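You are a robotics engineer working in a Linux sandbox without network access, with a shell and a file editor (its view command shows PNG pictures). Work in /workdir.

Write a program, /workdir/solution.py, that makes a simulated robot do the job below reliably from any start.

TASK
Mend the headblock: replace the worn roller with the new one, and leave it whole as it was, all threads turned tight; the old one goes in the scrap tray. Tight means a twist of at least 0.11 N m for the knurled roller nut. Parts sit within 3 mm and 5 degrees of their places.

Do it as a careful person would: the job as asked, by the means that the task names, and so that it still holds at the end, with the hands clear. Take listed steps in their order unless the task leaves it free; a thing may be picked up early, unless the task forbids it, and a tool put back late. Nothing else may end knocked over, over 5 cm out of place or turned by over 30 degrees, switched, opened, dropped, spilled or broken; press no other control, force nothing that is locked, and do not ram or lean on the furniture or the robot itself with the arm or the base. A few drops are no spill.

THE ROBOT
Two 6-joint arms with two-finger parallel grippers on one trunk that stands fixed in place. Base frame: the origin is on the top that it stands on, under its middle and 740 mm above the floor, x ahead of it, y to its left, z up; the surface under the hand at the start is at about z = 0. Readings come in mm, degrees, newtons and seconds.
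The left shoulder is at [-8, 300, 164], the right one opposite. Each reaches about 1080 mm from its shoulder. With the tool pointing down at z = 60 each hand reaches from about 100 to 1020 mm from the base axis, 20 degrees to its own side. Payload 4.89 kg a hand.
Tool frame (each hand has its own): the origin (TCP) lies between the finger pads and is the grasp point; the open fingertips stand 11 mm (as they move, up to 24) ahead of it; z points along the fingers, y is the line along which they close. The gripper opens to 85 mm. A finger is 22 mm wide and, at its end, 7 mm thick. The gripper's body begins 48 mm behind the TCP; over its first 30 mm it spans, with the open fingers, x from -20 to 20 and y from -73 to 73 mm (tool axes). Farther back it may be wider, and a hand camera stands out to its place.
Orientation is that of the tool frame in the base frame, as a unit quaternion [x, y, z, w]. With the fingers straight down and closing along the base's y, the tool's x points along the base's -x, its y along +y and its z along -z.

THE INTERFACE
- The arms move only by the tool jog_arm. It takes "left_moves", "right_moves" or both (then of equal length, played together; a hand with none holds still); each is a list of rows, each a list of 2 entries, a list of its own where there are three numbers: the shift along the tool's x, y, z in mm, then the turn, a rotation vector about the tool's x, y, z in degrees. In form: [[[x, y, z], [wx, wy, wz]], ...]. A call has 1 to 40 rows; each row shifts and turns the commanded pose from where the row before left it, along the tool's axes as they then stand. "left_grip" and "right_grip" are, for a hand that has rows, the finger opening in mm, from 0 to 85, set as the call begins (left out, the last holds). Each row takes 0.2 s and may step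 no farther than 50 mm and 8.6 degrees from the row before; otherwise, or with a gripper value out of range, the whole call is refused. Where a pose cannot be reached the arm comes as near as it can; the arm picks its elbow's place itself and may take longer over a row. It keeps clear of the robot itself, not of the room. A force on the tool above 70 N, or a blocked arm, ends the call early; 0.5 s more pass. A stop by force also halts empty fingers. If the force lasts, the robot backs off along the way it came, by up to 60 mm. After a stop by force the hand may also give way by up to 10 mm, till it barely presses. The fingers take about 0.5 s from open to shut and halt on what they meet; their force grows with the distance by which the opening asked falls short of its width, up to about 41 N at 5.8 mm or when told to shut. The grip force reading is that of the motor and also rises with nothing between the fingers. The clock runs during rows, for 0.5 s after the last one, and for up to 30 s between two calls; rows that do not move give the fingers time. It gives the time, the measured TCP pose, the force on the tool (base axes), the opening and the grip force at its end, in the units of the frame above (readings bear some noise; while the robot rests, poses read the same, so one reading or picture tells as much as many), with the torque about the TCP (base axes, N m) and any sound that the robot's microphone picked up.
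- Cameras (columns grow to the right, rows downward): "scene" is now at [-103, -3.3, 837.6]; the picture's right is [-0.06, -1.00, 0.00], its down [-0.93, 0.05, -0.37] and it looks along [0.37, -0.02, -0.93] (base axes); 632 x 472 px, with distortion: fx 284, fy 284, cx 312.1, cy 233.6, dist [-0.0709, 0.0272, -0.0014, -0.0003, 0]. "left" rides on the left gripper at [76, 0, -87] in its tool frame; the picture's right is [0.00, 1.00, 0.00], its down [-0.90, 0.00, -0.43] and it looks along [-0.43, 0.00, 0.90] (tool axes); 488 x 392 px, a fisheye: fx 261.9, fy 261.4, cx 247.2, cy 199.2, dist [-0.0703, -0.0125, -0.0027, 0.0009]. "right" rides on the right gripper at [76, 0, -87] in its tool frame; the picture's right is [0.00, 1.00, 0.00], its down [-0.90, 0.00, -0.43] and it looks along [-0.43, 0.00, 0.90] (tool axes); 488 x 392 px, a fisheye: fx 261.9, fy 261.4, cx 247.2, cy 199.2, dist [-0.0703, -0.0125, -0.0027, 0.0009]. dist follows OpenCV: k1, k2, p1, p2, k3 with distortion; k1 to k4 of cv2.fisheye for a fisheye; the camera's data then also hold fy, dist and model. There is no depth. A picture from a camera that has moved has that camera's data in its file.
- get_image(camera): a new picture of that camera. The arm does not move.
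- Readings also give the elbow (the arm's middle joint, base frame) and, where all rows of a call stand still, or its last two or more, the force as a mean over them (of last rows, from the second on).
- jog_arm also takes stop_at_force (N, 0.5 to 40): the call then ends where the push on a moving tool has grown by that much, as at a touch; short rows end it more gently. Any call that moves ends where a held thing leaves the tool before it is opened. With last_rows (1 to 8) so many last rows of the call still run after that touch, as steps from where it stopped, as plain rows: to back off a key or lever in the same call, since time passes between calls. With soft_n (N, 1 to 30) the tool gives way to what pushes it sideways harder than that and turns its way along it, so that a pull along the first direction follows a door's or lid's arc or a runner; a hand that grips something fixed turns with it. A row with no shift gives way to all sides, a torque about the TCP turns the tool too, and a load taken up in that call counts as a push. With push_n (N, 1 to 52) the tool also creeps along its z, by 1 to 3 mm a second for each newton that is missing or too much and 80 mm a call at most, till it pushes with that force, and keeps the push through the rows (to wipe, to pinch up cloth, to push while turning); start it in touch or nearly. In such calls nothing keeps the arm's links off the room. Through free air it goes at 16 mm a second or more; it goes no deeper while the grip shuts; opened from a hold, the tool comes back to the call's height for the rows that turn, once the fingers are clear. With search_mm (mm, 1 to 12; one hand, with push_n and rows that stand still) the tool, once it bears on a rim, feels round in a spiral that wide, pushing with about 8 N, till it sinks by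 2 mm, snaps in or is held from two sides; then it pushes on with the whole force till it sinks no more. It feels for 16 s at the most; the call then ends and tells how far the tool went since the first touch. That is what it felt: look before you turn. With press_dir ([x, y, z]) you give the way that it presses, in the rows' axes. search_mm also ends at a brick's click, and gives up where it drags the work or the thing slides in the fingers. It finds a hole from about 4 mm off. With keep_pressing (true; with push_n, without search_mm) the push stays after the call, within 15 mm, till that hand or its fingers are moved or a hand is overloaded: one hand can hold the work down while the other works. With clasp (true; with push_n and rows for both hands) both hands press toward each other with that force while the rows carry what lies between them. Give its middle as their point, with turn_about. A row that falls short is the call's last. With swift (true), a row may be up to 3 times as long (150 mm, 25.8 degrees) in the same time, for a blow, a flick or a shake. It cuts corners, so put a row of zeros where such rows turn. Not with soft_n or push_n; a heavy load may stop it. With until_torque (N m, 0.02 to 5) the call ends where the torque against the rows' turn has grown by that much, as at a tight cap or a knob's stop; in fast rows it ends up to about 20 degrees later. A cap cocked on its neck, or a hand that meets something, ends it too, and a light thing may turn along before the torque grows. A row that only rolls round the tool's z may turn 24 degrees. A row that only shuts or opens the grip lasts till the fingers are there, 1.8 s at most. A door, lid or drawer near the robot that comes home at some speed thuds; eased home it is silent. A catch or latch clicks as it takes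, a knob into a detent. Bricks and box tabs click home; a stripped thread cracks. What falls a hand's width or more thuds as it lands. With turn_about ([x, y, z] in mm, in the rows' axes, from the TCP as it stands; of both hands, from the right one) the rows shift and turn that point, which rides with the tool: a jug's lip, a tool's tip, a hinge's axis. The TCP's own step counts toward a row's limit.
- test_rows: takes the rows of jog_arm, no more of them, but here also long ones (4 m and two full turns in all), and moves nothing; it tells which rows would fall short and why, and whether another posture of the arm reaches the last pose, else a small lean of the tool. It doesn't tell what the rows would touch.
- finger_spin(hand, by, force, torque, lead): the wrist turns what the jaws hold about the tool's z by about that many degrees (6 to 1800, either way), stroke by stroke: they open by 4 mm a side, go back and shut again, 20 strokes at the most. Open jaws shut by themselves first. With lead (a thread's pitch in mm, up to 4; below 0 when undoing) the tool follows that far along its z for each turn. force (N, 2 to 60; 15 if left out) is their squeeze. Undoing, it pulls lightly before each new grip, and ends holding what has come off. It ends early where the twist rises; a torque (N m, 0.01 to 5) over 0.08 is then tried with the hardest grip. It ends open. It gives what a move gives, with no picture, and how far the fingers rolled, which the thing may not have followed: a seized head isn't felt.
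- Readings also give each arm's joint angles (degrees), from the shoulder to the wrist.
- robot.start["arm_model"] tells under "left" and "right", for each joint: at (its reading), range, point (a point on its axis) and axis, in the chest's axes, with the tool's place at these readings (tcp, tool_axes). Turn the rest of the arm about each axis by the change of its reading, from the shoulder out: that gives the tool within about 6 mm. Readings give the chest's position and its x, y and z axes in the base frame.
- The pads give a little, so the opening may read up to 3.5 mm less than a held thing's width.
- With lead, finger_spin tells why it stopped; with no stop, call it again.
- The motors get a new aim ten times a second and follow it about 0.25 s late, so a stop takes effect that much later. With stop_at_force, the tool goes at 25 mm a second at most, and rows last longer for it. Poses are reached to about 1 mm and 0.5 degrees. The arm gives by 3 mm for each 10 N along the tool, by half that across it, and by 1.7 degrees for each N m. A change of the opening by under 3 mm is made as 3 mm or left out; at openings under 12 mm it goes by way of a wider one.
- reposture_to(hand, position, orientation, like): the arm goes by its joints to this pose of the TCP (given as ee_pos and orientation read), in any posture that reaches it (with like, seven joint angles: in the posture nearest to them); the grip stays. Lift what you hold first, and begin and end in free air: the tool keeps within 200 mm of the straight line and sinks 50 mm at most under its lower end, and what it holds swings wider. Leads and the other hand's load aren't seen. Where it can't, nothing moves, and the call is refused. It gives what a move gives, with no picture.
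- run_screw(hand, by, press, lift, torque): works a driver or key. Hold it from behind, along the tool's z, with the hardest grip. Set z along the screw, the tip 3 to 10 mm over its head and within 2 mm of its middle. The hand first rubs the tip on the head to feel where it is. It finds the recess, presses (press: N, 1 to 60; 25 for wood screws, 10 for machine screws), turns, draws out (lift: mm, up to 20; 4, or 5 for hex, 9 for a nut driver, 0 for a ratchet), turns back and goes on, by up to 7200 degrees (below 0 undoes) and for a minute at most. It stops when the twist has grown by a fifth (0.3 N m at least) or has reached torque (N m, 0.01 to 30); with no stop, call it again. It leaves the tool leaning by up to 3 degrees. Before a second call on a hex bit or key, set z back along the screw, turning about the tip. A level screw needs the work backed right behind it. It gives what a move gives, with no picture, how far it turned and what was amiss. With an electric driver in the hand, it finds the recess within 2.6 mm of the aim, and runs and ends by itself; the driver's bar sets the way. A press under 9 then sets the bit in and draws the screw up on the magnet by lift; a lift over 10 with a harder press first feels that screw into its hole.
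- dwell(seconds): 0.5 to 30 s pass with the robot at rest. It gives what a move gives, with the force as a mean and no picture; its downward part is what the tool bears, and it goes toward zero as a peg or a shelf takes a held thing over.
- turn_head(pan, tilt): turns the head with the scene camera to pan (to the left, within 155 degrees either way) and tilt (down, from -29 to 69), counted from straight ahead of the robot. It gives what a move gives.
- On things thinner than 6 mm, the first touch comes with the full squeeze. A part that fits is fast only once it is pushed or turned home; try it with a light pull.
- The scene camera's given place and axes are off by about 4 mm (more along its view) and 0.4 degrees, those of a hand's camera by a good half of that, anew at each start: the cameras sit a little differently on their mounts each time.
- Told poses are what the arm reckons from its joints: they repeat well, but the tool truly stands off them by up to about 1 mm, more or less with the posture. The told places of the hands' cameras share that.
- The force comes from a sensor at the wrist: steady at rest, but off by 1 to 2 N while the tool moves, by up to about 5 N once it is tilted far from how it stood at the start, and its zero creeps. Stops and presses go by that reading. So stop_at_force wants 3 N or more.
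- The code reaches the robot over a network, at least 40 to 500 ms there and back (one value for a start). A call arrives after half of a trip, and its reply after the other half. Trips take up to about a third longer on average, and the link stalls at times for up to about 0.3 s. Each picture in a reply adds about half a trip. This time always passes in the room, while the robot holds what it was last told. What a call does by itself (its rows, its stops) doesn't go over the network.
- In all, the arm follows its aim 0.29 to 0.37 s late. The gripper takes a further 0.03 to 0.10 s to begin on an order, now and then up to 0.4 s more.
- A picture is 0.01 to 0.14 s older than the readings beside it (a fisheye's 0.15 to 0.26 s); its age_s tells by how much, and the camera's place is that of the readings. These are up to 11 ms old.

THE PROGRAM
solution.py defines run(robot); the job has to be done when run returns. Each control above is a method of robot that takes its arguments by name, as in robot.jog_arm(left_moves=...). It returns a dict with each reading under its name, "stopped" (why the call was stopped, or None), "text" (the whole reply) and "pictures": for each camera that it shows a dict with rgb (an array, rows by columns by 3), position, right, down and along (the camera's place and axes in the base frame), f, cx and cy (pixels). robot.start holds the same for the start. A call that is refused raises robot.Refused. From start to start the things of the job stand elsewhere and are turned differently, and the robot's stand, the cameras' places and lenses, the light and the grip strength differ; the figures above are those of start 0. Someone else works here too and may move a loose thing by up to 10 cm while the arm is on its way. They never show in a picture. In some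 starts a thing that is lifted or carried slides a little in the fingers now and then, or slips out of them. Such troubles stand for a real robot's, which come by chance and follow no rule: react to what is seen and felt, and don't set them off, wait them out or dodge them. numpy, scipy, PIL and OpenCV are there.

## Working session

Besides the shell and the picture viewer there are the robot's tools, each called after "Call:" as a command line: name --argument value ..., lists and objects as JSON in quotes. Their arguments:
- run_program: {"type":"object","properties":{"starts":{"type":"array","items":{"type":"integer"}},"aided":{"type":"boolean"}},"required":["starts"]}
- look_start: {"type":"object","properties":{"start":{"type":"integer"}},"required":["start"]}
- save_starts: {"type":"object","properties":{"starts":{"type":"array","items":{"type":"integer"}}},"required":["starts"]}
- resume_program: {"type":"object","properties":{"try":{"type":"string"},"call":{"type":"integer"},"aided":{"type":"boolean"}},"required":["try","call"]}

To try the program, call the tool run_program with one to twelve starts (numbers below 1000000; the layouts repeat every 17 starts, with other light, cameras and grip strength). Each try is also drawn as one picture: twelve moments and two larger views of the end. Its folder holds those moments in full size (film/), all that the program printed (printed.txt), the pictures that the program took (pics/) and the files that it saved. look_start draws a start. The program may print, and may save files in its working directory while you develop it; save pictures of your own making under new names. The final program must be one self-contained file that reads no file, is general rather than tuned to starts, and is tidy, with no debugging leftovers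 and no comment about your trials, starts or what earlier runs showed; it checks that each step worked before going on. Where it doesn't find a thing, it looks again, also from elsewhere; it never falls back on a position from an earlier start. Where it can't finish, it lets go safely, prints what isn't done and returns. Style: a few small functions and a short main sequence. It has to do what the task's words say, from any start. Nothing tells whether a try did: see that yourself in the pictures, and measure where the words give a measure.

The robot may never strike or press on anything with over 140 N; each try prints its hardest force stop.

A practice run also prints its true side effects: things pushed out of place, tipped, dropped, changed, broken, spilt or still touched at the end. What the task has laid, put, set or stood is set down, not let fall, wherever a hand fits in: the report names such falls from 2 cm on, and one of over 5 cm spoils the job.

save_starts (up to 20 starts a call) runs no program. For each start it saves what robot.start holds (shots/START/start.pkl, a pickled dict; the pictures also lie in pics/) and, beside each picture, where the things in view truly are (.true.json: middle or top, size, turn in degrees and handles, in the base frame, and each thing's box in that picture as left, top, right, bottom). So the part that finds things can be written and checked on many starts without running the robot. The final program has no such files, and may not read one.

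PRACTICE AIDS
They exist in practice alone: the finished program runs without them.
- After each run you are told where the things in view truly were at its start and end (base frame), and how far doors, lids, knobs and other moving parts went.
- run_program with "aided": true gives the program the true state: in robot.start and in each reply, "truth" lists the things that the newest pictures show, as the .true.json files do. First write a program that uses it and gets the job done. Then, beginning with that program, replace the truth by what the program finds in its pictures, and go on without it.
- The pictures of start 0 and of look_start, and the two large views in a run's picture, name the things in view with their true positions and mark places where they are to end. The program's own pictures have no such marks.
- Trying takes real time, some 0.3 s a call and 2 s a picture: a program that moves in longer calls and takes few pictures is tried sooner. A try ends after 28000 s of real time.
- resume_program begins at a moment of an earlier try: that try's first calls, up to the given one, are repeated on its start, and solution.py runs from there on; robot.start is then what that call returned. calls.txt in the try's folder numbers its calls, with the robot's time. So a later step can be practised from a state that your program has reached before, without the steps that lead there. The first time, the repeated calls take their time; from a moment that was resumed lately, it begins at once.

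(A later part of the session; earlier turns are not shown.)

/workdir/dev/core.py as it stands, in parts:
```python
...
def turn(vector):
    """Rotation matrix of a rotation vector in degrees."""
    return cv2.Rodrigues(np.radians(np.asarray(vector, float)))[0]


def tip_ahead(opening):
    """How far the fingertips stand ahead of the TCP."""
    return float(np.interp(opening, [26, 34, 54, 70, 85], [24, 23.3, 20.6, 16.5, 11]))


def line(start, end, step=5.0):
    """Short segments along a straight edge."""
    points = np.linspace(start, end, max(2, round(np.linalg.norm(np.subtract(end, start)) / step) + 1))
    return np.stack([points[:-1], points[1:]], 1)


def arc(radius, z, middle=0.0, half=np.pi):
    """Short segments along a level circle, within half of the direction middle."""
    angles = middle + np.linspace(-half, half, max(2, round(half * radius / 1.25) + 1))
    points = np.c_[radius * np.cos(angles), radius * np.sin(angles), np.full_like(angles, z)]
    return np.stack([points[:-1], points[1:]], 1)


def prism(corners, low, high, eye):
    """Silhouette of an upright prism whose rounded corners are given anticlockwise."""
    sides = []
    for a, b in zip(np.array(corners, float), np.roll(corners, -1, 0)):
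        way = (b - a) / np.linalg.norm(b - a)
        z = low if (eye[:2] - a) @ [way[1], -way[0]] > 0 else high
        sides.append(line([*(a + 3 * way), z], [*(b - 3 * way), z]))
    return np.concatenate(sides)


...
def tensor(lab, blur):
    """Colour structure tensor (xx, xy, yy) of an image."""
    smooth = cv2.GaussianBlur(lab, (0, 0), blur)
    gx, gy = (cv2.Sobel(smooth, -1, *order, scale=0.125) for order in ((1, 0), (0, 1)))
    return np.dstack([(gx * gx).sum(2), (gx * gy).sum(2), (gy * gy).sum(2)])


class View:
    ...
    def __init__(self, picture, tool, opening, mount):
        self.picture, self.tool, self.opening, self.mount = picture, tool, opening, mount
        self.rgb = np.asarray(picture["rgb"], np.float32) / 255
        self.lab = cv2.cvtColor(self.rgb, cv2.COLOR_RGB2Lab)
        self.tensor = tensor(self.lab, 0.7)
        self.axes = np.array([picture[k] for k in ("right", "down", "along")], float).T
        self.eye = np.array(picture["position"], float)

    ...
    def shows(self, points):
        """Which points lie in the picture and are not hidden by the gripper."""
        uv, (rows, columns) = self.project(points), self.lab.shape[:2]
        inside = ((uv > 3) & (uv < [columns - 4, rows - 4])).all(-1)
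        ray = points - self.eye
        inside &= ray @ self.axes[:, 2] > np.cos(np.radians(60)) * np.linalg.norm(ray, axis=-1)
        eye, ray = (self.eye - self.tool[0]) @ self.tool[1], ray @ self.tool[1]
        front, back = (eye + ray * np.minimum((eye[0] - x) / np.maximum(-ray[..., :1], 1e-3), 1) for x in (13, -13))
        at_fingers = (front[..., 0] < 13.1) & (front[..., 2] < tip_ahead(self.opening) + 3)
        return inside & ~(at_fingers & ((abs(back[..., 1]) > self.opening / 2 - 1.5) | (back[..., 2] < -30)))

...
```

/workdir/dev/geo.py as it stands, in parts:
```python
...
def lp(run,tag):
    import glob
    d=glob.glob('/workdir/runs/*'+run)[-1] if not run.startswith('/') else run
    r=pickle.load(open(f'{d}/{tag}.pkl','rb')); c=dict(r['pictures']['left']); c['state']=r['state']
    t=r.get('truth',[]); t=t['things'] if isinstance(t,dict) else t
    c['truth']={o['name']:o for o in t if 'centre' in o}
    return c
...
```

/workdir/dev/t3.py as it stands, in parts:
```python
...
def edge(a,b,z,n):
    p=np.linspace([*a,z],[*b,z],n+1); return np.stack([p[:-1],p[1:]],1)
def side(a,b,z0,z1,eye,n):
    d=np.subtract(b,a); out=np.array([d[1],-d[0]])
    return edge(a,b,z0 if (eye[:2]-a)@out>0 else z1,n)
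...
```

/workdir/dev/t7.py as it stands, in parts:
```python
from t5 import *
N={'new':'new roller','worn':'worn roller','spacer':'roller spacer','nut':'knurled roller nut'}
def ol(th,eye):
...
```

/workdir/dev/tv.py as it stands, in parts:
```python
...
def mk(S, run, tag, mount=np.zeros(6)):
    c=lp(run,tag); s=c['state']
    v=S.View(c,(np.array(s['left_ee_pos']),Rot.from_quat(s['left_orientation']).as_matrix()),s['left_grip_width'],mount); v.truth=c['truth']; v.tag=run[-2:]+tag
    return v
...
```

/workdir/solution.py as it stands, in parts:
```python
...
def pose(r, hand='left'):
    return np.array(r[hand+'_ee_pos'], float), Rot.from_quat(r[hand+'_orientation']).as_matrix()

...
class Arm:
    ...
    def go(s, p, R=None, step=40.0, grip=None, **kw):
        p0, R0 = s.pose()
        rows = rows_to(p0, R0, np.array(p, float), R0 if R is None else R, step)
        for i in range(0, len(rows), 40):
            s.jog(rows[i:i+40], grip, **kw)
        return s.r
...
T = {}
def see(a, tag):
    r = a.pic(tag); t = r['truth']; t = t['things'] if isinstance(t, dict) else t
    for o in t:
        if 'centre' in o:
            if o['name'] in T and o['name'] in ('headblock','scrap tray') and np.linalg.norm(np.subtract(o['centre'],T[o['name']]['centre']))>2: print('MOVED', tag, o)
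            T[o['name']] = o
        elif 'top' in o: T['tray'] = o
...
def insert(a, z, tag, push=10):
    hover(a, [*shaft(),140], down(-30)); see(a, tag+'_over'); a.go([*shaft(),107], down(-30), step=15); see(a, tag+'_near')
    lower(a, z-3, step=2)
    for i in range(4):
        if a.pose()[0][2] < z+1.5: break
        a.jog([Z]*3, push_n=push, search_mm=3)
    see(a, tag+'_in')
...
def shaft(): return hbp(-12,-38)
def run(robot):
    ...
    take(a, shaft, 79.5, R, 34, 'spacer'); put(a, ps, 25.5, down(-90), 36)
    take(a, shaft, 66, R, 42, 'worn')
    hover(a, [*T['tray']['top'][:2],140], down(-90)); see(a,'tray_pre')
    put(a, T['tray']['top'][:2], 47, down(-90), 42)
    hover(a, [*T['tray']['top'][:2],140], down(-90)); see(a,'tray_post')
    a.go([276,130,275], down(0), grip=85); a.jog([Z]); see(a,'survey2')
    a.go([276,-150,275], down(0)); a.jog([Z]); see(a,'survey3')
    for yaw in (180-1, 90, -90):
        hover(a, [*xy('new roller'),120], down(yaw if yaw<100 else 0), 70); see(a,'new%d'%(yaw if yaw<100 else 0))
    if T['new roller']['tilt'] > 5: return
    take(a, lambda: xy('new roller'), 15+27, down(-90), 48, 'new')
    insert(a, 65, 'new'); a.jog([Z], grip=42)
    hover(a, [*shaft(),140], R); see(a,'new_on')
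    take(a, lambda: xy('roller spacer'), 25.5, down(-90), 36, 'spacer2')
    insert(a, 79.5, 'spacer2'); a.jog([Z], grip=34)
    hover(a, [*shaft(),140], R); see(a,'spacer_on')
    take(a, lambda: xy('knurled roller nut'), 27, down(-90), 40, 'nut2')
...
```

```bash
cd /workdir; cat > dev/main.py <<'E'
"""Replaces the headblock's worn roller with the new one.

The left arm does the work and finds everything with its own camera, by matching the
things' known edges to the picture. A pose is a pair (place, axes); lengths are in mm.
"""
from dataclasses import dataclass
from functools import partial
from typing import Callable

import cv2
import numpy as np
from scipy.optimize import least_squares
from scipy.spatial.transform import Rotation

BOARD = 15.0          # height of the board that the headblock stands on
PLATE = 33.2          # height of the headblock's plate, whose middle is the headblock's origin
SHAFT_TOP = 75.0      # height of the roller shaft's tip
THREAD = 7.8          # how far the nut travels on its thread
PITCH = 1.25
TORQUE = 0.16         # N m; tight with a margin
CARRY = 140.0         # height of the TCP at which a held part clears the headblock
OVERVIEW = 275.0      # height of the TCP for a look round
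SIDE_YAW = -90.0      # camera to the left of the fingers
SHAFT_YAW = -30.0     # fingers pass between the headblock's posts and heads
TRIES = 6
STILL = [[0, 0, 0], [0, 0, 0]]
LOOKOUTS = [(276, 130, 0), (276, -150, 0), (400, 330, 0), (300, 220, -90), (230, -20, -90), (230, -300, -90)]
# What stands on the plate, as x, y, radius and height: posts, guides, heads, capstan and shaft.
FITTINGS = [(1.5, 80, 6, 63), (1.5, -80, 6, 63), (5, 102, 8, 23), (5, -102, 8, 23), (18, 4, 12, 23),
            (18, 30, 12, 23), (18, 58, 12, 23), (12, -38, 3, 32), (-12, -38, 4, 42)]


class Setback(Exception):
    """A step did not work out; it may be tried again."""


# ---------------------------------------------------------------- geometry

def turn(vector):
    """Rotation matrix of a rotation vector in degrees."""
    return cv2.Rodrigues(np.radians(np.asarray(vector, float)))[0]


def spin(angle):
    return turn([0, 0, angle])


def heading(vector):
    return np.degrees(np.arctan2(vector[1], vector[0]))


def tilt(axes):
    return np.degrees(np.arccos(min(abs(axes[2, 2]), 1)))


def placed(points, pose):
    return points @ pose[1].T + pose[0]


def relative(points, pose):
    return (points - pose[0]) @ pose[1]


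def tool_axes(yaw, lean=0.0):
    """Fingers down; a negative lean raises the camera's side."""
    return spin(yaw) @ turn([0, -lean, 0]) @ np.diag([-1.0, 1, -1])


def wrist_yaw(yaw):
    """The same direction within the wrist's range."""
    return (yaw + 225) % 360 - 225


def tip_ahead(opening):
    """How far the fingertips stand ahead of the TCP."""
    return float(np.interp(opening, [26, 34, 54, 70, 85], [24, 23.3, 20.6, 16.5, 11]))


# ---------------------------------------------------------------- the things and their edges

def line(start, end, step=5.0):
    """Short segments along a straight edge."""
    points = np.linspace(start, end, max(2, round(np.linalg.norm(np.subtract(end, start)) / step) + 1))
    return np.stack([points[:-1], points[1:]], 1)


def arc(radius, z, middle=0.0, half=np.pi):
    """Short segments along a level circle, within half of the direction middle."""
    angles = middle + np.linspace(-half, half, max(2, round(half * radius / 1.25) + 1))
    points = np.c_[radius * np.cos(angles), radius * np.sin(angles), np.full_like(angles, z)]
    return np.stack([points[:-1], points[1:]], 1)


def prism(corners, low, high, eye):
    """Silhouette of an upright prism whose rounded corners are given anticlockwise."""
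    sides = []
    for a, b in zip(np.array(corners, float), np.roll(corners, -1, 0)):
        way = (b - a) / np.linalg.norm(b - a)
        z = low if (eye[:2] - a) @ [way[1], -way[0]] > 0 else high
        sides.append(line([*(a + 3 * way), z], [*(b - 3 * way), z]))
    return np.concatenate(sides)


def rectangle(x0, x1, y0, y1):
    return [(x0, y0), (x1, y0), (x1, y1), (x0, y1)]


def disc_edges(radius, height, rings, eye):
    """A disc's rims as far as they show, its flanks and the rings on its near face."""
    near = np.copysign(height / 2 - 0.5, eye[2])
    middle, half = np.arctan2(eye[1], eye[0]), np.arccos(radius / max(np.hypot(*eye[:2]), radius))
    if abs(eye[2]) - height / 2 > 0.2 * np.linalg.norm(eye):
        edges = [arc(r, near) for r in (radius, *rings)]
    else:
        edges = [arc(radius, near, middle, half)]
    if np.hypot(*eye[:2]) > 0.15 * np.linalg.norm(eye):
        flanks = radius * np.array([[np.cos(a), np.sin(a)] for a in (middle - half, middle + half)])
        edges += [arc(radius, -near, middle, half)] + [line([*f, -near], [*f, near], 2.5) for f in flanks]
    return np.concatenate(edges)


def cover_edges(eye):
    stripe = [line([x, -86, 8.3], [x, 86, 8.3]) for x in (-22.0, -17.7)]
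    return np.concatenate([prism(rectangle(-26.6, 26.6, -94.6, 94.6), -6.0, 6.9, eye), *stripe])


def plate_edges(eye):
    return prism(rectangle(-64.3, 64.3, -124.2, 124.2), 0, 0, eye)


def headblock_edges(eye):
    swing_arm = prism([(-25.2, -39.5), (-45.5, -93), (-27.5, -95.3), (1.6, -41.7)], 0.8, 3.8, eye)
    head_base = prism(rectangle(4.4, 33.9, -11.9, 69.7), 1.4, 5.0, eye)
    return np.concatenate([plate_edges(eye), swing_arm, head_base])


def covered_edges(eye):
    return np.concatenate([plate_edges(eye), cover_edges(eye - COVER.seat) + COVER.seat])


def tray_edges(eye):
    return prism(rectangle(-49.5, 49.5, -39.5, 39.5), 12.0, 12.0, eye)


@dataclass(eq=False)
class Thing:
    name: str
    edges: Callable                # the edges that show from an eye, all in the thing's own frame
    width: float
    height: float
    seat: tuple = None             # its middle when mounted, in the headblock's frame
    tint: Callable = None          # whether a colour (L, a, b) may be its own
    is_disc: bool = False
    clarity: float = 0.45          # share of its edges that has to be seen


def disc(name, radius, height, rings, level, tint):
    return Thing(name, partial(disc_edges, radius, height, rings), 2 * radius, height, (-12, -38, level), tint, True)


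def is_bare_metal(light, a, b):
    return a < 8 and b < 26


NEW = disc("new roller", 16.9, 16, (9.3, 4.2), 12.8, lambda light, a, b: light < 48 and -5 < a < 7 and b < 14)
WORN = disc("worn roller", 16.7, 16, (9.3, 4.2), 12.8, lambda light, a, b: a > 4 and b > 8)
SPACER = disc("spacer", 11.0, 9, (4.4,), 25.3, is_bare_metal)
NUT = disc("nut", 12.4, 13, (4.3,), 37.1, is_bare_metal)
COVER = Thing("cover", cover_edges, 54, 16, (-1.8, 0, 61.8))
TRAY = Thing("tray", tray_edges, 80, 25, tint=lambda light, a, b: a > 20)
HEADBLOCK = Thing("headblock", headblock_edges, 130, 0)
COVERED = Thing("covered headblock", covered_edges, 130, 0, clarity=0.4)

LEVEL_TURNS = [spin(a) for a in range(0, 360, 4)]
DISC_TURNS = ([np.eye(3)] + [spin(a) @ turn([0, 45, 0]) for a in range(0, 360, 45)]
              + [spin(a) @ turn([0, 90, 0]) for a in range(0, 180, 15)])


# ---------------------------------------------------------------- seeing

def sample(image, uv):
    flat = np.asarray(uv, np.float32).reshape(-1, uv.shape[-2], 2)
    return cv2.remap(image, flat, None, cv2.INTER_LINEAR).reshape(uv.shape[:-1] + image.shape[2:])


def tensor(lab, blur):
    """Colour structure tensor (xx, xy, yy) of an image."""
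    smooth = cv2.GaussianBlur(lab, (0, 0), blur)
    gx, gy = (cv2.Sobel(smooth, -1, *order, scale=0.125) for order in ((1, 0), (0, 1)))
    return np.dstack([(gx * gx).sum(2), (gx * gy).sum(2), (gy * gy).sum(2)])


def level_grid(middle, count, step):
    ticks = np.arange(-count, count + 1.0) * step
    return np.dstack([*np.meshgrid(ticks, ticks), np.zeros((len(ticks), len(ticks)))]) + middle


class View:
    """A picture of the hand camera. The mount is the camera's shift and turn from its told pose."""

    def __init__(self, picture, tool, opening, mount):
        self.picture, self.tool, self.opening, self.mount = picture, tool, opening, mount
        self.lab = cv2.cvtColor(np.asarray(picture["rgb"], np.float32) / 255, cv2.COLOR_RGB2Lab)
        self.tensor = tensor(self.lab, 0.7)
        self.axes = np.array([picture[key] for key in ("right", "down", "along")], float).T
        self.eye = np.array(picture["position"], float)
        self.open = np.pad(np.ones(np.subtract(self.lab.shape[:2], 8), np.uint8), 4)

    def project(self, points, mount=None):
        mount, lens = self.mount if mount is None else mount, self.picture
        q = relative(points, (self.eye + self.axes @ mount[:3], self.axes @ turn(mount[3:])))
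        r = np.hypot(q[..., 0], q[..., 1]) + 1e-9
        angle = np.minimum(np.arctan2(r, q[..., 2]), 1.5)
        bent = angle * np.polyval([*lens["dist"][::-1], 1], angle ** 2) / r
        return q[..., :2] * bent[..., None] * [lens["f"], lens["fy"]] + [lens["cx"], lens["cy"]]

    def edges(self, thing, pose):
        return placed(thing.edges(relative(self.eye, pose)), pose)

    def hide(self, thing, pose):
        """From now on, leave out what lies behind the thing."""
        hull = cv2.convexHull(self.project(self.edges(thing, pose)).reshape(-1, 2).astype(np.int32))
        cv2.fillConvexPoly(self.open, hull, 0)
        cv2.polylines(self.open, [hull], True, 0, 7)

    def shows(self, points):
        """Which points lie in the picture and are not hidden by the gripper."""
        ray = points - self.eye
        seen = (sample(self.open, self.project(points)) > 0) & (ray @ self.axes[:, 2] > 0.5 * np.linalg.norm(ray, axis=-1))
        eye, ray = relative(self.eye, self.tool), ray @ self.tool[1]
        front, back = (eye + ray * np.minimum((eye[0] - x) / np.maximum(-ray[..., :1], 1e-3), 1) for x in (13, -13))
        at_fingers = (front[..., 0] < 13.1) & (front[..., 2] < tip_ahead(self.opening) + 3)
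        return seen & ~(at_fingers & ((abs(back[..., 1]) > self.opening / 2 - 1.5) | (back[..., 2] < -30)))

    def colour(self, thing, pose):
        inside = pose[0] + 0.8 * (self.edges(thing, pose).mean(1) - pose[0])
        return np.median(sample(self.lab, self.project(inside)), 0)

    def bare(self, points):
        """Which points show the green table top."""
        redness = cv2.medianBlur(np.ascontiguousarray(self.lab[..., 1]), 5)
        return sample(redness, self.project(points)) < 0.35 * np.percentile(redness, 10)

    def match(self, segments, reach, mount):
        """For each segment: a point on the nearby edge that runs its way, the normal and how clear it is."""
        ends = self.project(segments, mount)
        normal = (ends[:, 1] - ends[:, 0])[:, ::-1] * [1, -1]
        normal /= np.linalg.norm(normal, axis=1, keepdims=True) + 1e-9
        middle, steps = self.project(segments.mean(1), mount), np.arange(-np.ceil(reach) - 1, np.ceil(reach) + 2)
        xx, xy, yy = np.moveaxis(sample(self.tensor, middle[:, None] + steps[:, None] * normal[:, None]), 2, 0)
        u, v = normal[:, :1], normal[:, 1:]
        across = np.maximum(xx * u * u + 2 * xy * u * v + yy * v * v, 0)
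        before, peak, after = np.sqrt([across[:, :-2], across[:, 1:-1], across[:, 2:]])
        offset = steps[1:-1] + np.clip(0.5 * (after - before) / np.maximum(2 * peak - before - after, 1e-6), -1, 1)
        clear = (across / (xx + yy + 2))[:, 1:-1] ** 3 * ((peak >= before) & (peak > after))
        best = np.arange(len(middle)), np.argmax(clear * peak ** 0.3 * np.exp(-(offset / reach) ** 2), 1)
        return middle + offset[best][:, None] * normal, normal, clear[best]


def scan(view, thing, turns, middle, half, step):
    """Likely poses of the thing at the height of middle and within half of it, as (score, pose)."""
    shapes = [view.edges(thing, (middle, axes)) - view.eye for axes in turns]
    depth = np.median(shapes[0][..., 2])
    shapes = [(s[..., :2] * depth / s[..., 2:] + (view.eye - middle)[:2]) / step for s in shapes]
    rim, count = int(max(abs(s).max() for s in shapes)) + 2, int(half / step)
    plane = level_grid([*middle[:2], view.eye[2] + depth], count + rim, step)
    xx, xy, yy = cv2.split(tensor(sample(view.lab, view.project(plane)), 1.0))
    field = np.dstack([yy - xx, -2 * xy]) * (view.shows(plane) / (xx + yy + 3))[..., None]
    scores = []
    for shape in shapes:
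        angle = 2 * np.arctan2(*(shape[:, 1] - shape[:, 0]).T[::-1])
        pixels = np.round(shape.mean(1) + rim).astype(int)
        kernel = np.zeros((2 * rim + 1, 2 * rim + 1, 2), np.float32)
        np.add.at(kernel, (pixels[:, 1], pixels[:, 0]), np.c_[np.cos(angle), np.sin(angle)] / (len(shape) + 10))
        scores.append(cv2.matchTemplate(field.astype(np.float32), kernel, cv2.TM_CCORR))
    best, which, places = np.max(scores, 0), np.argmax(scores, 0), level_grid(middle, count, step)
    peaks = (best == cv2.dilate(best, np.ones((11, 11)))) & (best > 0.15)
    hits = [(score, (place, turns[i])) for score, place, i in zip(best[peaks], places[peaks], which[peaks])]
    return sorted(hits, key=lambda hit: -hit[0])


def fit(views, thing, pose, slack, mount_slack=(0,) * 6):
    """Pull a pose onto the edges in the views; slack tells how far it may shift and turn.

    Returns the share of the thing's edges that were seen, the pose and the camera's mount.
    """
    slack = np.r_[slack, mount_slack].astype(float)
    free, change = slack > 0, np.zeros(12)

    def current():
        return pose[0] + change[:3], turn(change[3:6]) @ pose[1]

    def misses(values):
        change[free] = values
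        return np.concatenate([((view.project(placed(points, current()), view.mount + change[6:]) - target) * normal).sum(1)
                               for view, points, target, normal, _ in matches])

    def residuals(values):
        miss = misses(values)
        return np.r_[miss * np.sqrt(clear / (0.25 + (miss / reach) ** 2)), values / slack[free]]

    for reach in (4, 3, 2, 1.5):
        matches, total = [], 0
        for view in views:
            segments = view.edges(thing, current())
            total += len(segments)
            segments = segments[view.shows(segments.mean(1))]
            if len(segments):
                matches.append((view, relative(segments.mean(1), current()),
                                *view.match(segments, reach, view.mount + change[6:])))
        if not matches:
            return 0.0, pose, views[0].mount
        clear = np.concatenate([match[4] for match in matches])
        miss = misses(least_squares(residuals, change[free], x_scale=slack[free], ftol=1e-4).x)
    return clear @ np.exp(-0.5 * miss ** 2) / max(len(miss), 0.4 * total), current(), views[0].mount + change[6:]


def slack_of(thing):
    if thing.is_disc:
        return 5, 5, 5, 8, 8, 8
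    return (5, 5, 0, 0, 0, 3) if thing in (HEADBLOCK, COVERED) else (5, 5, 3, 2, 2, 3)


def find(view, thing, middles, half):
    """Poses of the thing within half of any of the middles, the clearest first."""
    turns, step = (DISC_TURNS, 1.0) if thing.is_disc else (LEVEL_TURNS, 2.5)
    hits = [hit for middle in middles for hit in scan(view, thing, turns, np.array(middle, float), half, step)]
    poses = [pose for _, pose in sorted(hits, key=lambda hit: -hit[0])[:60]
             if thing.tint is None or thing.tint(*view.colour(thing, pose))]
    found = []
    for pose in poses[:4]:
        if not thing.is_disc:
            near = [spin(flip + a) @ pose[1] for flip in (0, 180) for a in range(-3, 4)]
            pose = (scan(view, thing, near, pose[0], 10, 1.0) + [(0, pose)])[0][1]
        found.append(fit([view], thing, pose, slack_of(thing))[:2])
    return [pose for clarity, pose in sorted(found, key=lambda hit: -hit[0]) if clarity > thing.clarity]


def crossing(views, places):
    """The point where the lines of sight to these places meet."""
    ways = [(place - view.eye) / np.linalg.norm(place - view.eye) for view, place in zip(views, places)]
    across = [np.eye(3) - np.outer(way, way) for way in ways]
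    return np.linalg.solve(sum(across), sum(matrix @ place for matrix, place in zip(across, places)))


# ---------------------------------------------------------------- moving

def pose_of(state, hand):
    return np.array(state[hand + "_ee_pos"], float), Rotation.from_quat(state[hand + "_orientation"]).as_matrix()


def rows_along(poses):
    return [[relative(b[0], a).tolist(), Rotation.from_matrix(a[1].T @ b[1]).as_rotvec(degrees=True).tolist()]
            for a, b in zip(poses, poses[1:])]


class Hand:
    """The left hand, its camera and what it holds."""

    def __init__(self, robot):
        self.robot, self.state = robot, robot.start
        self.mount = np.zeros(6)
        self.gate = None           # ways between the headblock and the open table lead through here
        self.held = None
        self.grasp = None          # pose of the held thing in the tool's frame
        self.slid = False

    @property
    def pose(self):
        return pose_of(self.state, "left")

    @property
    def opening(self):
        return self.state["left_grip_width"]

    @property
    def carried(self):
        return placed(self.grasp[0], self.pose), self.pose[1] @ self.grasp[1]

    def angles(self):
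        """Yaw and lean of the tool, the yaw counted as the wrist has turned."""
        axes, joints = self.pose[1], self.state["left_joint angles"]
        yaw = heading(axes[:, 1]) - 90
        return yaw + 360 * round((joints[-1] - joints[0] - yaw) / 360), -np.degrees(np.arcsin(axes[2, 0]))

    def jog(self, rows, **options):
        """Play the rows; returns why they were stopped, if they were."""
        for first in range(0, len(rows), 40):
            self.state = self.robot.jog_arm(left_moves=rows[first:first + 40], **options)
            if self.held and ("left the tool" in (self.state["stopped"] or "") or self.opening < self.held.width - 3):
                raise Setback(f"the {self.held.name} slipped from the fingers")
            if self.state["stopped"]:
                break
        return self.state["stopped"]

    def slide(self, place, step, **options):
        start, axes = self.pose
        count = int(np.linalg.norm(place - start) / step) + 1
        return self.jog(rows_along([(p, axes) for p in np.linspace(start, place, count + 1)]), **options)

    def rise(self, by, step=5):
        return self.slide(self.pose[0] + [0, 0, by], step)

    def lower(self, place, slowly=12.0):
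        """Go down to the place, the last stretch slowly; returns whether something was touched."""
        above = place + [0, 0, slowly]
        if self.pose[0][2] > above[2] and self.slide(above, 5, stop_at_force=7):
            return True
        return bool(self.slide(place, 1.5, stop_at_force=6))

    def travel(self, place, yaw, lean=0.0):
        """Go up, across and down to the place."""
        start, angles, gate = self.pose[0], np.array(self.angles()), self.gate
        height, corners = max(start[2], place[2], CARRY), [start[:2], place[:2]]
        if gate is not None and (start[1] - gate[1]) * (place[1] - gate[1]) < 0 and max(start[0], place[0]) > gate[0] + 65:
            corners.insert(1, gate)
        way = [np.r_[start, angles], np.r_[start[:2], height, angles]]
        way += [np.r_[corner, height, yaw, lean] for corner in corners[1:]] + [np.r_[place, yaw, lean]]
        poses = [self.pose]
        for a, b in zip(way, way[1:]):
            count = int(np.ceil(max(np.linalg.norm((b - a)[:3]) / 40, np.linalg.norm((b - a)[3:]) / 8)))
            poses += [(p[:3], tool_axes(*p[3:])) for p in np.linspace(a, b, count + 1)[len(poses) > 1:]]
        stopped = self.jog(rows_along(poses) + [STILL])
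        if stopped or np.linalg.norm(self.pose[0] - place) > 8 or abs(self.angles()[0] - yaw) > 4:
            raise Setback(f"the hand did not get where it was sent ({stopped or 'out of reach'})")

    def look(self, place, yaw):
        """Take a picture from there, and see in it how a held thing sits."""
        self.travel(np.array(place, float), yaw)
        view = View(self.robot.get_image(camera="left")["pictures"]["left"], self.pose, self.opening, self.mount)
        if self.held:
            self.check_grasp(view)
            view.hide(self.held, self.carried)
        return view

    def check_grasp(self, view):
        place, axes = self.carried
        starts = [(place, axes)] + [pose for _, pose in scan(view, self.held, [axes], place, 8, 0.7)[:2]]
        clarity, pose, _ = max((fit([view], self.held, start, (3, 3, 0, 4, 4, 2)) for start in starts), key=lambda f: f[0])
        self.slid |= clarity < 0.35 or np.linalg.norm(pose[0] - place) > 3 or tilt(axes.T @ pose[1]) > 8
        if clarity >= 0.35:
            self.grasp = relative(pose[0], self.pose), self.pose[1].T @ pose[1]

    def grip(self, thing, pose):
        self.jog([STILL], left_grip=0)
        if abs(self.opening - thing.width - 0.1) > 1.7:
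            raise Setback(f"the fingers did not close on the {thing.name}")
        self.held, self.slid = thing, False
        self.grasp = relative(pose[0], self.pose), self.pose[1].T @ pose[1]

    def release(self, opening):
        self.held = None
        self.jog([STILL], left_grip=opening)

    def twist(self, by, **options):
        """Turn the nut in the jaws along its thread; returns why that stopped, if it did."""
        self.held = None
        self.state = self.robot.finger_spin(hand="left", by=by, force=25, lead=float(np.copysign(PITCH, by)), **options)
        return self.state["stopped"]


def park_right_arm(robot, state):
    """Swing the right arm up and round its base, out of the left arm's way."""
    start, axes = pose_of(state, "right")
    base = np.array([60.0, -420.0])
    polar = np.linspace([np.linalg.norm(start[:2] - base), heading(start[:2] - base)], [292, 62], 16)
    heights = np.minimum(np.linspace(450, 710, 16), 650)
    swing = [np.r_[base + spin(angle)[:2, 0] * radius, z] for (radius, angle), z in zip(polar, heights)]
    places = [*np.linspace(start, swing[0], 10), *swing[1:]]
    state = robot.jog_arm(right_moves=rows_along([(place, axes) for place in places]))
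    if np.linalg.norm(pose_of(state, "right")[0] - swing[-1]) > 30:
        raise Setback("the right arm did not get out of the way")
    return state


# ---------------------------------------------------------------- the job

def resting_height(thing, axes):
    """How high the thing's middle stands over what it rests on."""
    angle = np.radians(tilt(axes))
    return thing.width / 2 * np.sin(angle) + thing.height / 2 * np.cos(angle)


def jaw_opening(thing):
    return thing.width + (9 if thing.width > 30 and thing.is_disc else 13)


class Job:
    def __init__(self, robot):
        self.hand = Hand(robot)
        self.poses = {}                              # where the things were last seen or left
        self.mounted = {COVER, NUT, SPACER, WORN}
        self.table = None                            # a view of the open table

    def seat(self, part):
        return placed(np.array(part.seat, float), self.poses[HEADBLOCK]), self.poses[HEADBLOCK][1]

    def within_reach(self, place):
        """Not at the trunk, nor in the corner beyond the headblock, where the leaflet stands."""
        gate = self.hand.gate
        cornered = gate is not None and place[0] > gate[0] + 85 and place[1] < gate[1] - 60
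        return 70 < place[0] < 650 and abs(place[1]) < 560 and not cornered

    def sweep(self, thing, levels):
        """Look round from one lookout after another, and yield what may be the thing."""
        lookouts, half = LOOKOUTS, 60 if thing.is_disc else 150
        if thing in self.poses:
            lookouts = sorted(LOOKOUTS, key=lambda at: np.linalg.norm(self.poses[thing][0][:2] - at[:2]))
        for x, y, yaw in lookouts:
            view = self.hand.look([x, y, OVERVIEW], yaw)
            ticks = np.arange(half - 300, 300, 2 * half)
            middles = [[x + dx, y + dy, z] for dx in ticks for dy in ticks for z in levels]
            yield from (pose for pose in find(view, thing, middles, half + 4) if self.within_reach(pose[0]))

    def measure(self, thing, place):
        """The pose of the thing from two close views, or None if it is not near that place."""
        views, places = [], []
        for aside in ([np.clip(self.hand.gate[0] - place[0], -50, 50), -70], [0, 0]):
            views.append(self.hand.look([*(place[:2] + aside), max(CARRY, place[2] + 65)], SIDE_YAW))
            found = find(views[-1], thing, [place], 40)
            if not found:
                return None
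            place, axes = found[0]
            places.append(place)
        clarity, pose, _ = fit(views, thing, (crossing(views, places), axes), slack_of(thing))
        return pose if clarity > thing.clarity and -4 < pose[0][2] - resting_height(thing, pose[1]) < 95 else None

    def locate(self, thing):
        """Find a loose thing: first where it was, then all round."""
        pose = self.measure(thing, self.poses[thing][0]) if thing in self.poses else None
        levels = [thing.height / 2 + z for z in (BOARD / 2 + 2, PLATE + 5)]
        sightings = self.sweep(thing, levels)
        while pose is None:
            sighting = next(sightings, None)
            if sighting is None:
                raise Setback(f"the {thing.name} is nowhere to be seen")
            pose = self.measure(thing, sighting[0])
        self.poses[thing] = pose
        return pose

    def sight_headblock(self, over, yaw, height=CARRY):
        """Look down from over that point of the headblock, which may have slid; returns the view."""
        model = COVERED if COVER in self.mounted else HEADBLOCK
        for _ in range(3):
            place, axes = self.poses[HEADBLOCK]
            view = self.hand.look([*placed(np.array([*over[:2], 0.0]), (place, axes))[:2], height], heading(axes[:, 0]) + yaw)
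            near = scan(view, model, [spin(a) @ axes for a in range(-6, 7)], place, 20, 1.0)
            clarity, pose, _ = fit([view], model, near[0][1] if near else (place, axes), slack_of(model))
            if clarity > model.clarity + 0.1:
                self.poses[HEADBLOCK] = pose
                return view
            self.poses[HEADBLOCK] = next(self.sweep(HEADBLOCK, [PLATE]), (place, axes))
        raise Setback("the headblock is not to be made out")

    def calibrate(self, cover):
        """See the covered headblock from three sides, which tells how the camera sits on the hand."""
        views, poses = [], []
        for yaw in (90, 0, -90):
            views.append(self.hand.look([*cover[0][:2], CARRY + 20], yaw))
            found = find(views[-1], COVER, [[*cover[0][:2], PLATE + COVER.seat[2]]], 25)
            if not found:
                return False
            poses.append(found[0])
        middle = np.r_[(poses[0][0] + poses[2][0])[:2] / 2, PLATE + COVER.seat[2]]
        for view in views:
            view.mount = np.r_[np.mean([(middle - pose[0]) @ v.axes for v, pose in zip(views, poses)], 0), 0, 0, 0]
        axes = spin(heading(poses[0][1][:, 0]))
        clarity, pose, mount = fit(views, COVERED, (middle - axes @ COVER.seat, axes), slack_of(COVERED), (2, 2, 2, 0.3, 0.3, 0.3))
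        if clarity > COVERED.clarity + 0.1:
            self.poses[HEADBLOCK], self.hand.mount, self.hand.gate = pose, mount, pose[0][:2] + [0, 240]
        return HEADBLOCK in self.poses

    def prepare(self):
        self.hand.travel(np.array([*LOOKOUTS[0][:2], OVERVIEW], float), 0)
        self.hand.state = park_right_arm(self.hand.robot, self.hand.state)
        if not any(self.calibrate(cover) for cover in self.sweep(COVER, [PLATE + COVER.seat[2]])):
            raise Setback("the headblock is nowhere to be seen")
        self.survey_table()

    def survey_table(self):
        self.table = self.hand.look([400, max(self.hand.gate[1] + 220, 250), OVERVIEW], 0)

    def free_spot(self, part):
        """The spot of bare table nearest to the headblock that has room for the part and the hand."""
        room, gate = (115 if part is COVER else 65), self.hand.gate
        grid = level_grid([*self.table.tool[0][:2], 0], 80, 4.0)
        free = self.table.bare(grid) & self.table.shows(grid)
        for thing, pose in self.poses.items():
            if thing is not part and thing is not HEADBLOCK:
                size = np.ptp(thing.edges(np.array([0, 0, 1e3])).reshape(-1, 3), axis=0) / 2
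                free &= (abs(relative(grid, pose)[..., :2]) > size[:2]).any(-1)
        clearance = 4 * cv2.distanceTransform(np.pad(free, 1).astype(np.uint8), cv2.DIST_L2, 5)[1:-1, 1:-1]
        clearance[(grid[..., 0] < 300) | (grid[..., 0] > 580) | (grid[..., 1] < gate[1])] = 0
        worth = np.minimum(clearance, room) - 0.05 * np.linalg.norm(grid[..., :2] - gate, axis=-1)
        best = np.unravel_index(np.argmax(worth), worth.shape)
        if clearance[best] < room - 25:
            self.survey_table()
            raise Setback(f"there is no room on the table for the {part.name}")
        return grid[best]

    def obstacles(self, part):
        """Points on top of what stands about: the other things, the headblock's fittings and the trunk."""
        above, headblock = np.array([0, 0, 1e3]), self.poses[HEADBLOCK]
        things = {**self.poses, **{other: self.seat(other) for other in self.mounted}}
        edges = [placed(thing.edges(above), pose) for thing, pose in things.items() if thing is not part]
        edges += [placed(arc(radius, top) + [x, y, 0], headblock) for x, y, radius, top in FITTINGS]
        return np.concatenate(edges + [arc(75, 300)])[:, 0]

    def grip_yaw(self, part, pose, place):
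        """The direction in which the hand can grip the part with the least in its way."""
        if not part.is_disc:
            yaws = [wrist_yaw(heading(pose[1][:, 0]) + SIDE_YAW)]
        elif tilt(pose[1]) > 15:
            yaws = [wrist_yaw(heading(pose[1][:, 2]) + flip) for flip in (0, 180)]
        else:
            yaws = range(-180, 91, 15)
        points, half = self.obstacles(part), jaw_opening(part) / 2

        def cost(yaw):
            x, y, z = relative(points, (place, tool_axes(yaw))).T
            fingers = (abs(x) < 14) & (abs(y) < half + 11) & (z < tip_ahead(part.width) + 1)
            links = (abs(x) < 22) & (abs(y) < half + 35) & (z < -10)
            camera = (0 < x) & (x < 105) & (abs(y) < 35) & (z < -55)
            return np.sum(fingers | links | camera) + abs(yaw + 60) / 200 + 100 * (not -195 < yaw < 100)

        return min(yaws, key=cost)

    def pick(self, part, pose, yaw=None):
        """Grip the part where it is, and lift it."""
        hand, (middle, axes) = self.hand, pose
        bottom = middle[2] - resting_height(part, axes)
        tips = max(middle[2] - 4.5, bottom + 1.5) if part.is_disc else middle[2] - 6
        place = np.r_[middle[:2], tips + tip_ahead(part.width)]
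        hand.travel(np.r_[middle[:2], hand.pose[0][2]], self.grip_yaw(part, pose, place) if yaw is None else yaw)
        hand.release(jaw_opening(part))
        if hand.lower(place):
            hand.rise(1.5)
            if hand.pose[0][2] - tip_ahead(part.width) > middle[2] + 2:
                raise Setback(f"the fingers met something on the way to the {part.name}")
        if part is NUT and yaw is not None:
            self.unscrew(pose)
        else:
            hand.grip(part, pose)
        self.mounted.discard(part)
        self.poses[part] = pose
        if hand.rise(35):
            raise Setback(f"the {part.name} does not come free")

    def unscrew(self, pose):
        hand = self.hand
        offset = relative(pose[0], hand.pose)
        for _ in range(6):
            stopped = hand.twist(-900)
            if stopped:
                break
        if "come off" not in (stopped or ""):
            raise Setback(f"the nut did not come off ({stopped})")
        hand.grip(NUT, (placed(offset, hand.pose), pose[1]))

    def fetch(self, part):
        """Get the part into the fingers, lying level."""
        if part in self.mounted:
            yaw = SHAFT_YAW if part.is_disc else SIDE_YAW
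            self.sight_headblock(part.seat, yaw, CARRY if part.is_disc else CARRY + 20)
            seat = self.poses[part] = self.seat(part)
            self.mounted.discard(part)
            return self.pick(part, seat, heading(seat[1][:, 0]) + yaw)
        for _ in range(3):
            pose, seat = self.locate(part), self.seat(part)
            if part.is_disc and np.linalg.norm((pose[0] - seat[0])[:2]) < 6:
                return self.pick(part, pose, heading(seat[1][:, 0]) + SHAFT_YAW)
            self.pick(part, pose)
            if not part.is_disc or tilt(pose[1]) < 15:
                return None
            self.lay_aside()
        raise Setback(f"the {part.name} does not lie flat")

    def set_down(self, floor, yaw, lean=0.0):
        """Lower the held part until it rests on the floor there, and let go."""
        hand, part, axes = self.hand, self.hand.held, tool_axes(yaw, lean)
        place = floor + [0, 0, resting_height(part, axes @ hand.grasp[1])] - axes @ hand.grasp[0]
        hand.travel(np.r_[place[:2], CARRY], yaw, lean)
        if not hand.lower(place - [0, 0, 9], slowly=22) or hand.pose[0][2] > place[2] + 14:
            raise Setback(f"the {part.name} did not come to rest where it should")
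        middle, axes = hand.carried
        self.poses[part] = np.r_[middle[:2], floor[2] + part.height / 2], np.eye(3) if part.is_disc else axes
        hand.release(jaw_opening(part))
        hand.rise(30, step=10)

    def lay_aside(self):
        """Put the held part on the table; one that is held on edge is leant over, so that it comes to lie flat."""
        hand, part = self.hand, self.hand.held
        axis = hand.grasp[1][:, 2]
        if abs(axis[2]) > 0.25:
            axis = axis * -np.sign(axis[2])
        elif (hand.pose[1] @ axis)[0] > 0:
            axis = -axis
        lean = np.degrees(np.arctan2(-axis[0], -axis[2])) if part.is_disc else 0
        spot = self.free_spot(part)
        view = hand.look([*spot[:2], CARRY], SIDE_YAW)
        around = level_grid(spot, 10, 4.0)
        if np.sum(view.shows(around) & ~view.bare(around)) > 60:
            self.survey_table()
            spot = self.free_spot(part)
        self.set_down(spot, SIDE_YAW, np.clip(lean, -45, 40) if abs(lean) > 15 else 0)

    def take_off(self, part):
        self.fetch(part)
        self.lay_aside()

    def scrap(self, part):
        self.fetch(part)
        tray = self.locate(TRAY)
        floor = placed(np.array([0, 0, 4 - TRAY.height / 2]), tray)
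        self.set_down(floor, wrist_yaw(SIDE_YAW))
        tray = self.locate(TRAY)
        inside = relative(self.locate(part)[0], tray)
        if (abs(inside) > [42, 32, 12]).any():
            raise Setback(f"the {part.name} is not in the tray")

    def push_home(self, place, push, tolerance):
        """Lower the held part over its shaft or pins, feeling for them where it catches."""
        hand = self.hand
        hand.lower(place - [0, 0, 3], slowly=SHAFT_TOP + 30 - place[2] if hand.held.is_disc else 17)
        for _ in range(5):
            if hand.pose[0][2] < place[2] + tolerance:
                return
            hand.jog([STILL] * 3, push_n=push, search_mm=3)
        if hand.pose[0][2] > place[2] + tolerance:
            raise Setback(f"the {hand.held.name} does not go on")

    def aim(self, part, over, yaw, height):
        """Bring the part over its seat; returns where the TCP will be once it is seated."""
        hand = self.hand
        self.sight_headblock(over, yaw, height)
        if hand.slid:
            raise Setback(f"the {part.name} has slid in the fingers")
        seat, axes = self.seat(part)
        yaw = hand.angles()[0]
        if not part.is_disc:
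            yaw = wrist_yaw(yaw + heading(axes[:, 0]) - heading(hand.carried[1][:, 0]))
        place = seat - tool_axes(yaw) @ hand.grasp[0]
        hand.travel(np.r_[place[:2], CARRY], yaw)
        return place

    def confirm_seated(self, part):
        yaw, height = (SHAFT_YAW, CARRY) if part.is_disc else (SIDE_YAW, CARRY + 20)
        self.poses[part] = self.seat(part)
        if part is COVER:
            self.mounted.add(part)
        view = self.sight_headblock(part.seat, yaw, height)
        self.mounted.discard(part)
        seat = self.seat(part)
        clarity, pose, _ = fit([view], part, seat, (0.1, 0.1, 4, 2, 2, 1))
        if clarity < 0.3 or np.linalg.norm(pose[0] - seat[0]) > 2.5 or tilt(pose[1]) > (6 if part.is_disc else 1.5):
            raise Setback(f"the {part.name} does not sit in its place")
        self.mounted.add(part)

    def slip_on(self, part):
        self.fetch(part)
        self.push_home(self.aim(part, part.seat, SHAFT_YAW, CARRY), 10, 2)
        self.hand.release(jaw_opening(part))
        self.confirm_seated(part)

    def screw_on(self, part):
        self.fetch(part)
        place = self.aim(part, part.seat, SHAFT_YAW, CARRY)
        self.push_home(place + [0, 0, THREAD], 6, 1.8)
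        self.poses[part] = self.seat(part)
        for _ in range(4):
            stopped = self.hand.twist(1080, torque=TORQUE)
            if stopped:
                break
        if "torque asked for" not in (stopped or ""):
            raise Setback(f"the nut did not come tight ({stopped})")
        self.confirm_seated(part)

    def snap_on(self, part):
        hand = self.hand
        self.fetch(part)
        place = self.aim(part, (-60, 0), SIDE_YAW, CARRY + 30)
        self.push_home(place, 10, 4.5)
        hand.jog([STILL] * 5, push_n=30)
        hand.release(jaw_opening(part))
        self.confirm_seated(part)

    def recover(self):
        """After a setback: get clear, and put down whatever is still in the fingers."""
        hand = self.hand
        if hand.held and hand.opening < hand.held.width - 3:
            self.poses[hand.held] = np.r_[hand.carried[0][:2], BOARD], np.eye(3)
            hand.held = None
        if hand.held:
            hand.rise(np.clip(CARRY - hand.pose[0][2], 0, 45))
            self.lay_aside()
        elif hand.pose[0][2] < CARRY - 5:
            hand.release(max(hand.opening, 38))
            hand.rise(CARRY - hand.pose[0][2], step=10)

    def persist(self, step):
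        """Try a step until it has worked; returns whether it did."""
        for attempt in range(TRIES):
            try:
                if attempt:
                    self.recover()
                step()
                return True
            except (Setback, self.hand.robot.Refused) as trouble:
                print("Setback:", trouble)
        return False

    def withdraw(self):
        self.recover()
        self.hand.travel(np.array([*LOOKOUTS[0][:2], OVERVIEW], float), 0)


def run(robot):
    job = Job(robot)
    steps = [("find the headblock", job.prepare),
             ("take off the cover", partial(job.take_off, COVER)),
             ("unscrew the nut", partial(job.take_off, NUT)),
             ("take off the spacer", partial(job.take_off, SPACER)),
             ("put the worn roller in the scrap tray", partial(job.scrap, WORN)),
             ("fit the new roller", partial(job.slip_on, NEW)),
             ("refit the spacer", partial(job.slip_on, SPACER)),
             ("screw the nut tight", partial(job.screw_on, NUT)),
             ("refit the cover", partial(job.snap_on, COVER))]
    while steps and job.persist(steps[0][1]):
        steps.pop(0)
    job.persist(job.withdraw)
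    print("Not done: " + ", ".join(name for name, _ in steps) if steps else "The headblock is mended.")
E
cat > dev/wrap.py <<'E'


# ---- practice logging (not part of the final program)
import pickle as _pk, time as _t, traceback as _tb
_log = open('log.txt', 'w')
def _w(*a): print(*a, file=_log, flush=True)
def _f(v, n=1): return ','.join('%.*f' % (n, x) for x in np.ravel(v))
_S = dict(n=0, pic=0, truth={}, job=None)
_N = {'new roller': 'new roller', 'worn roller': 'worn roller', 'spacer': 'roller spacer', 'nut': 'knurled roller nut', 'cover': 'head cover', 'tray': 'scrap tray', 'headblock': 'headblock', 'covered headblock': 'headblock'}
class _R:
    def __init__(s, r): s._r = r; s.start = r.start; s.Refused = r.Refused
    def __getattr__(s, name):
        def call(**k):
            _S['n'] += 1
            r = getattr(s._r, name)(**k)
            if name == 'get_image':
                t = r.get('truth', []); t = t['things'] if isinstance(t, dict) else t
                _S['truth'] = {o['name']: o for o in t if 'centre' in o}; _S['pic'] += 1
                h = _S['job'].hand; p = dict(r['pictures']['left']); p['rgb'] = cv2.imencode('.png', p['rgb'])[1]
                _pk.dump(dict(pic=p, tool=h.pose, opening=h.opening, mount=h.mount, truth=_S['truth'], held=h.held and h.held.name, grasp=h.grasp), open('p%03d.pkl' % _S['pic'], 'wb'))
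                _w('#%d p%d' % (_S['n'], _S['pic']), _f(h.pose[0], 0), 'yaw %.0f' % h.angles()[0])
            elif 'left_ee_pos' in r:
                ex = [l[:100] for l in r['text'].split('\n') if not l.startswith(('left', 'right', 'time', 'chest', 'head pan', 'stops so far'))]
                o = {a: b for a, b in k.items() if not a.endswith('moves') and a != 'hand'}
                _w('  #%d %s' % (_S['n'], name[:3]), 't%.0f' % r['time_s'], _f(r['left_ee_pos']), 'F', _f(r['left_force'], 0), 'w%.1f' % r['left_grip_width'], ' '.join('%s=%.3g' % (a[:6], b) for a, b in o.items()), *ex)
            return r
        return call
def _d(thing, pose):
    t = _S['truth'].get(_N[thing.name])
    return '%s tilt %.1f hd %.1f' % (_f(pose[0]), tilt(pose[1]), heading(pose[1][:, 0])) + (' err %s T%s' % (_f(pose[0] - t['centre']), t['tilt']) if t else '')
_fit = fit
def fit(views, thing, pose, slack, *a):
    r = _fit(views, thing, pose, slack, *a)
    import sys; who = sys._getframe(1).f_code.co_name
    if who not in ('<genexpr>',) and (who != 'find' or r[0] > 0.35): _w('    fit', who, thing.name, 'q%.2f' % r[0], _d(thing, r[1]), _f(r[2], 2) if a else '')
    if who == '<genexpr>': _S['gq'] = max(_S.get('gq', 0), r[0])
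    return r
_cg = Hand.check_grasp
def _check(self, view):
    _S['gq'] = 0; _cg(self, view); _w('    grasp', self.held.name, 'q%.2f' % _S['gq'], _f(self.grasp[0]), 'tilt %.1f' % tilt(self.grasp[1]), 'SLID' if self.slid else '')
Hand.check_grasp = _check
_persist = Job.persist
def _p(self, step):
    _S['job'] = self
    def s():
        _w('== step', getattr(step, 'func', step).__name__, *[a.name for a in getattr(step, 'args', [])], 'at call', _S['n'])
        try: step()
        except Exception as e: _w('!! SETBACK', e); raise
    return _persist(self, s)
Job.persist = _p
_run = run
def run(robot):
    t = _t.process_time(); _run(_R(robot)); _w('cpu %.0f' % (_t.process_time() - t), 'pics', _S['pic'])
E
cat dev/main.py dev/wrap.py > solution.py; python3 -c "import solution"; wc -l dev/main.py
```

```text
831 dev/main.py
```

Call:
run_program --starts '[19]' --aided true

```text
start 19: the program ran to its end; ended at 621 s after 170 calls; force stops 0; side effects: none; picture: runs/009_start19/film.png
truly, at the start (base frame, mm): new roller middle [274.0, 105.0, 23.0], turned -98.0 degrees; head cover middle [213.0, -170.0, 95.0], turned -90.0 degrees; worn roller middle [203.0, -208.0, 46.0], turned -90.0 degrees; scrap tray top [158.0, 149.0, 19.0], turned -76.0 degrees; headblock leaflet middle [454.0, -286.0, 133.0], turned -96.0 degrees; crew t-shirt middle [509.0, 40.0, 11.0], its own corners (two of the hem, then the upper outer ends) [[389.0, 16.0, 11.0], [389.0, 83.0, 8.0], [480.0, 112.0, 9.0], [477.0, -33.0, 11.0]], the middle of its top edge [385.0, 39.0, 7.0], 26% lying open; headblock middle [215.0, -170.0, 56.0], turned -90.0 degrees
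truly, at the end (base frame, mm): new roller middle [203.0, -208.0, 46.0], turned -67.0 degrees; roller spacer middle [290.0, 457.0, 5.0], turned 180.0 degrees; knurled roller nut middle [494.0, 210.0, 7.0], turned -148.0 degrees; head cover middle [405.0, 267.0, 8.0], turned -90.0 degrees; worn roller middle [158.0, 150.0, 27.0], turned -150.0 degrees; scrap tray top [158.0, 149.0, 19.0], turned -76.0 degrees; scrap tray middle [158.0, 149.0, 28.0], turned -76.0 degrees; headblock board middle [215.0, 0.0, 8.0], turned -90.0 degrees; crew t-shirt middle [509.0, 40.0, 11.0], its own corners (two of the hem, then the upper outer ends) [[389.0, 16.0, 11.0], [389.0, 83.0, 8.0], [480.0, 112.0, 9.0], [477.0, -33.0, 11.0]], the middle of its top edge [385.0, 39.0, 7.0], 26% lying open; headblock middle [214.0, -170.0, 56.0], turned -90.0 degrees
Setback: the spacer has slid in the fingers
Setback: the fingers did not close on the spacer
Setback: the hand did not get where it was sent (out of reach)
Setback: the hand did not get where it was sent (out of reach)
Setback: the hand did not get where it was sent (out of reach)
Setback: the fingers did not close on the spacer
Not done: refit the spacer, screw the nut tight, refit the cover
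```

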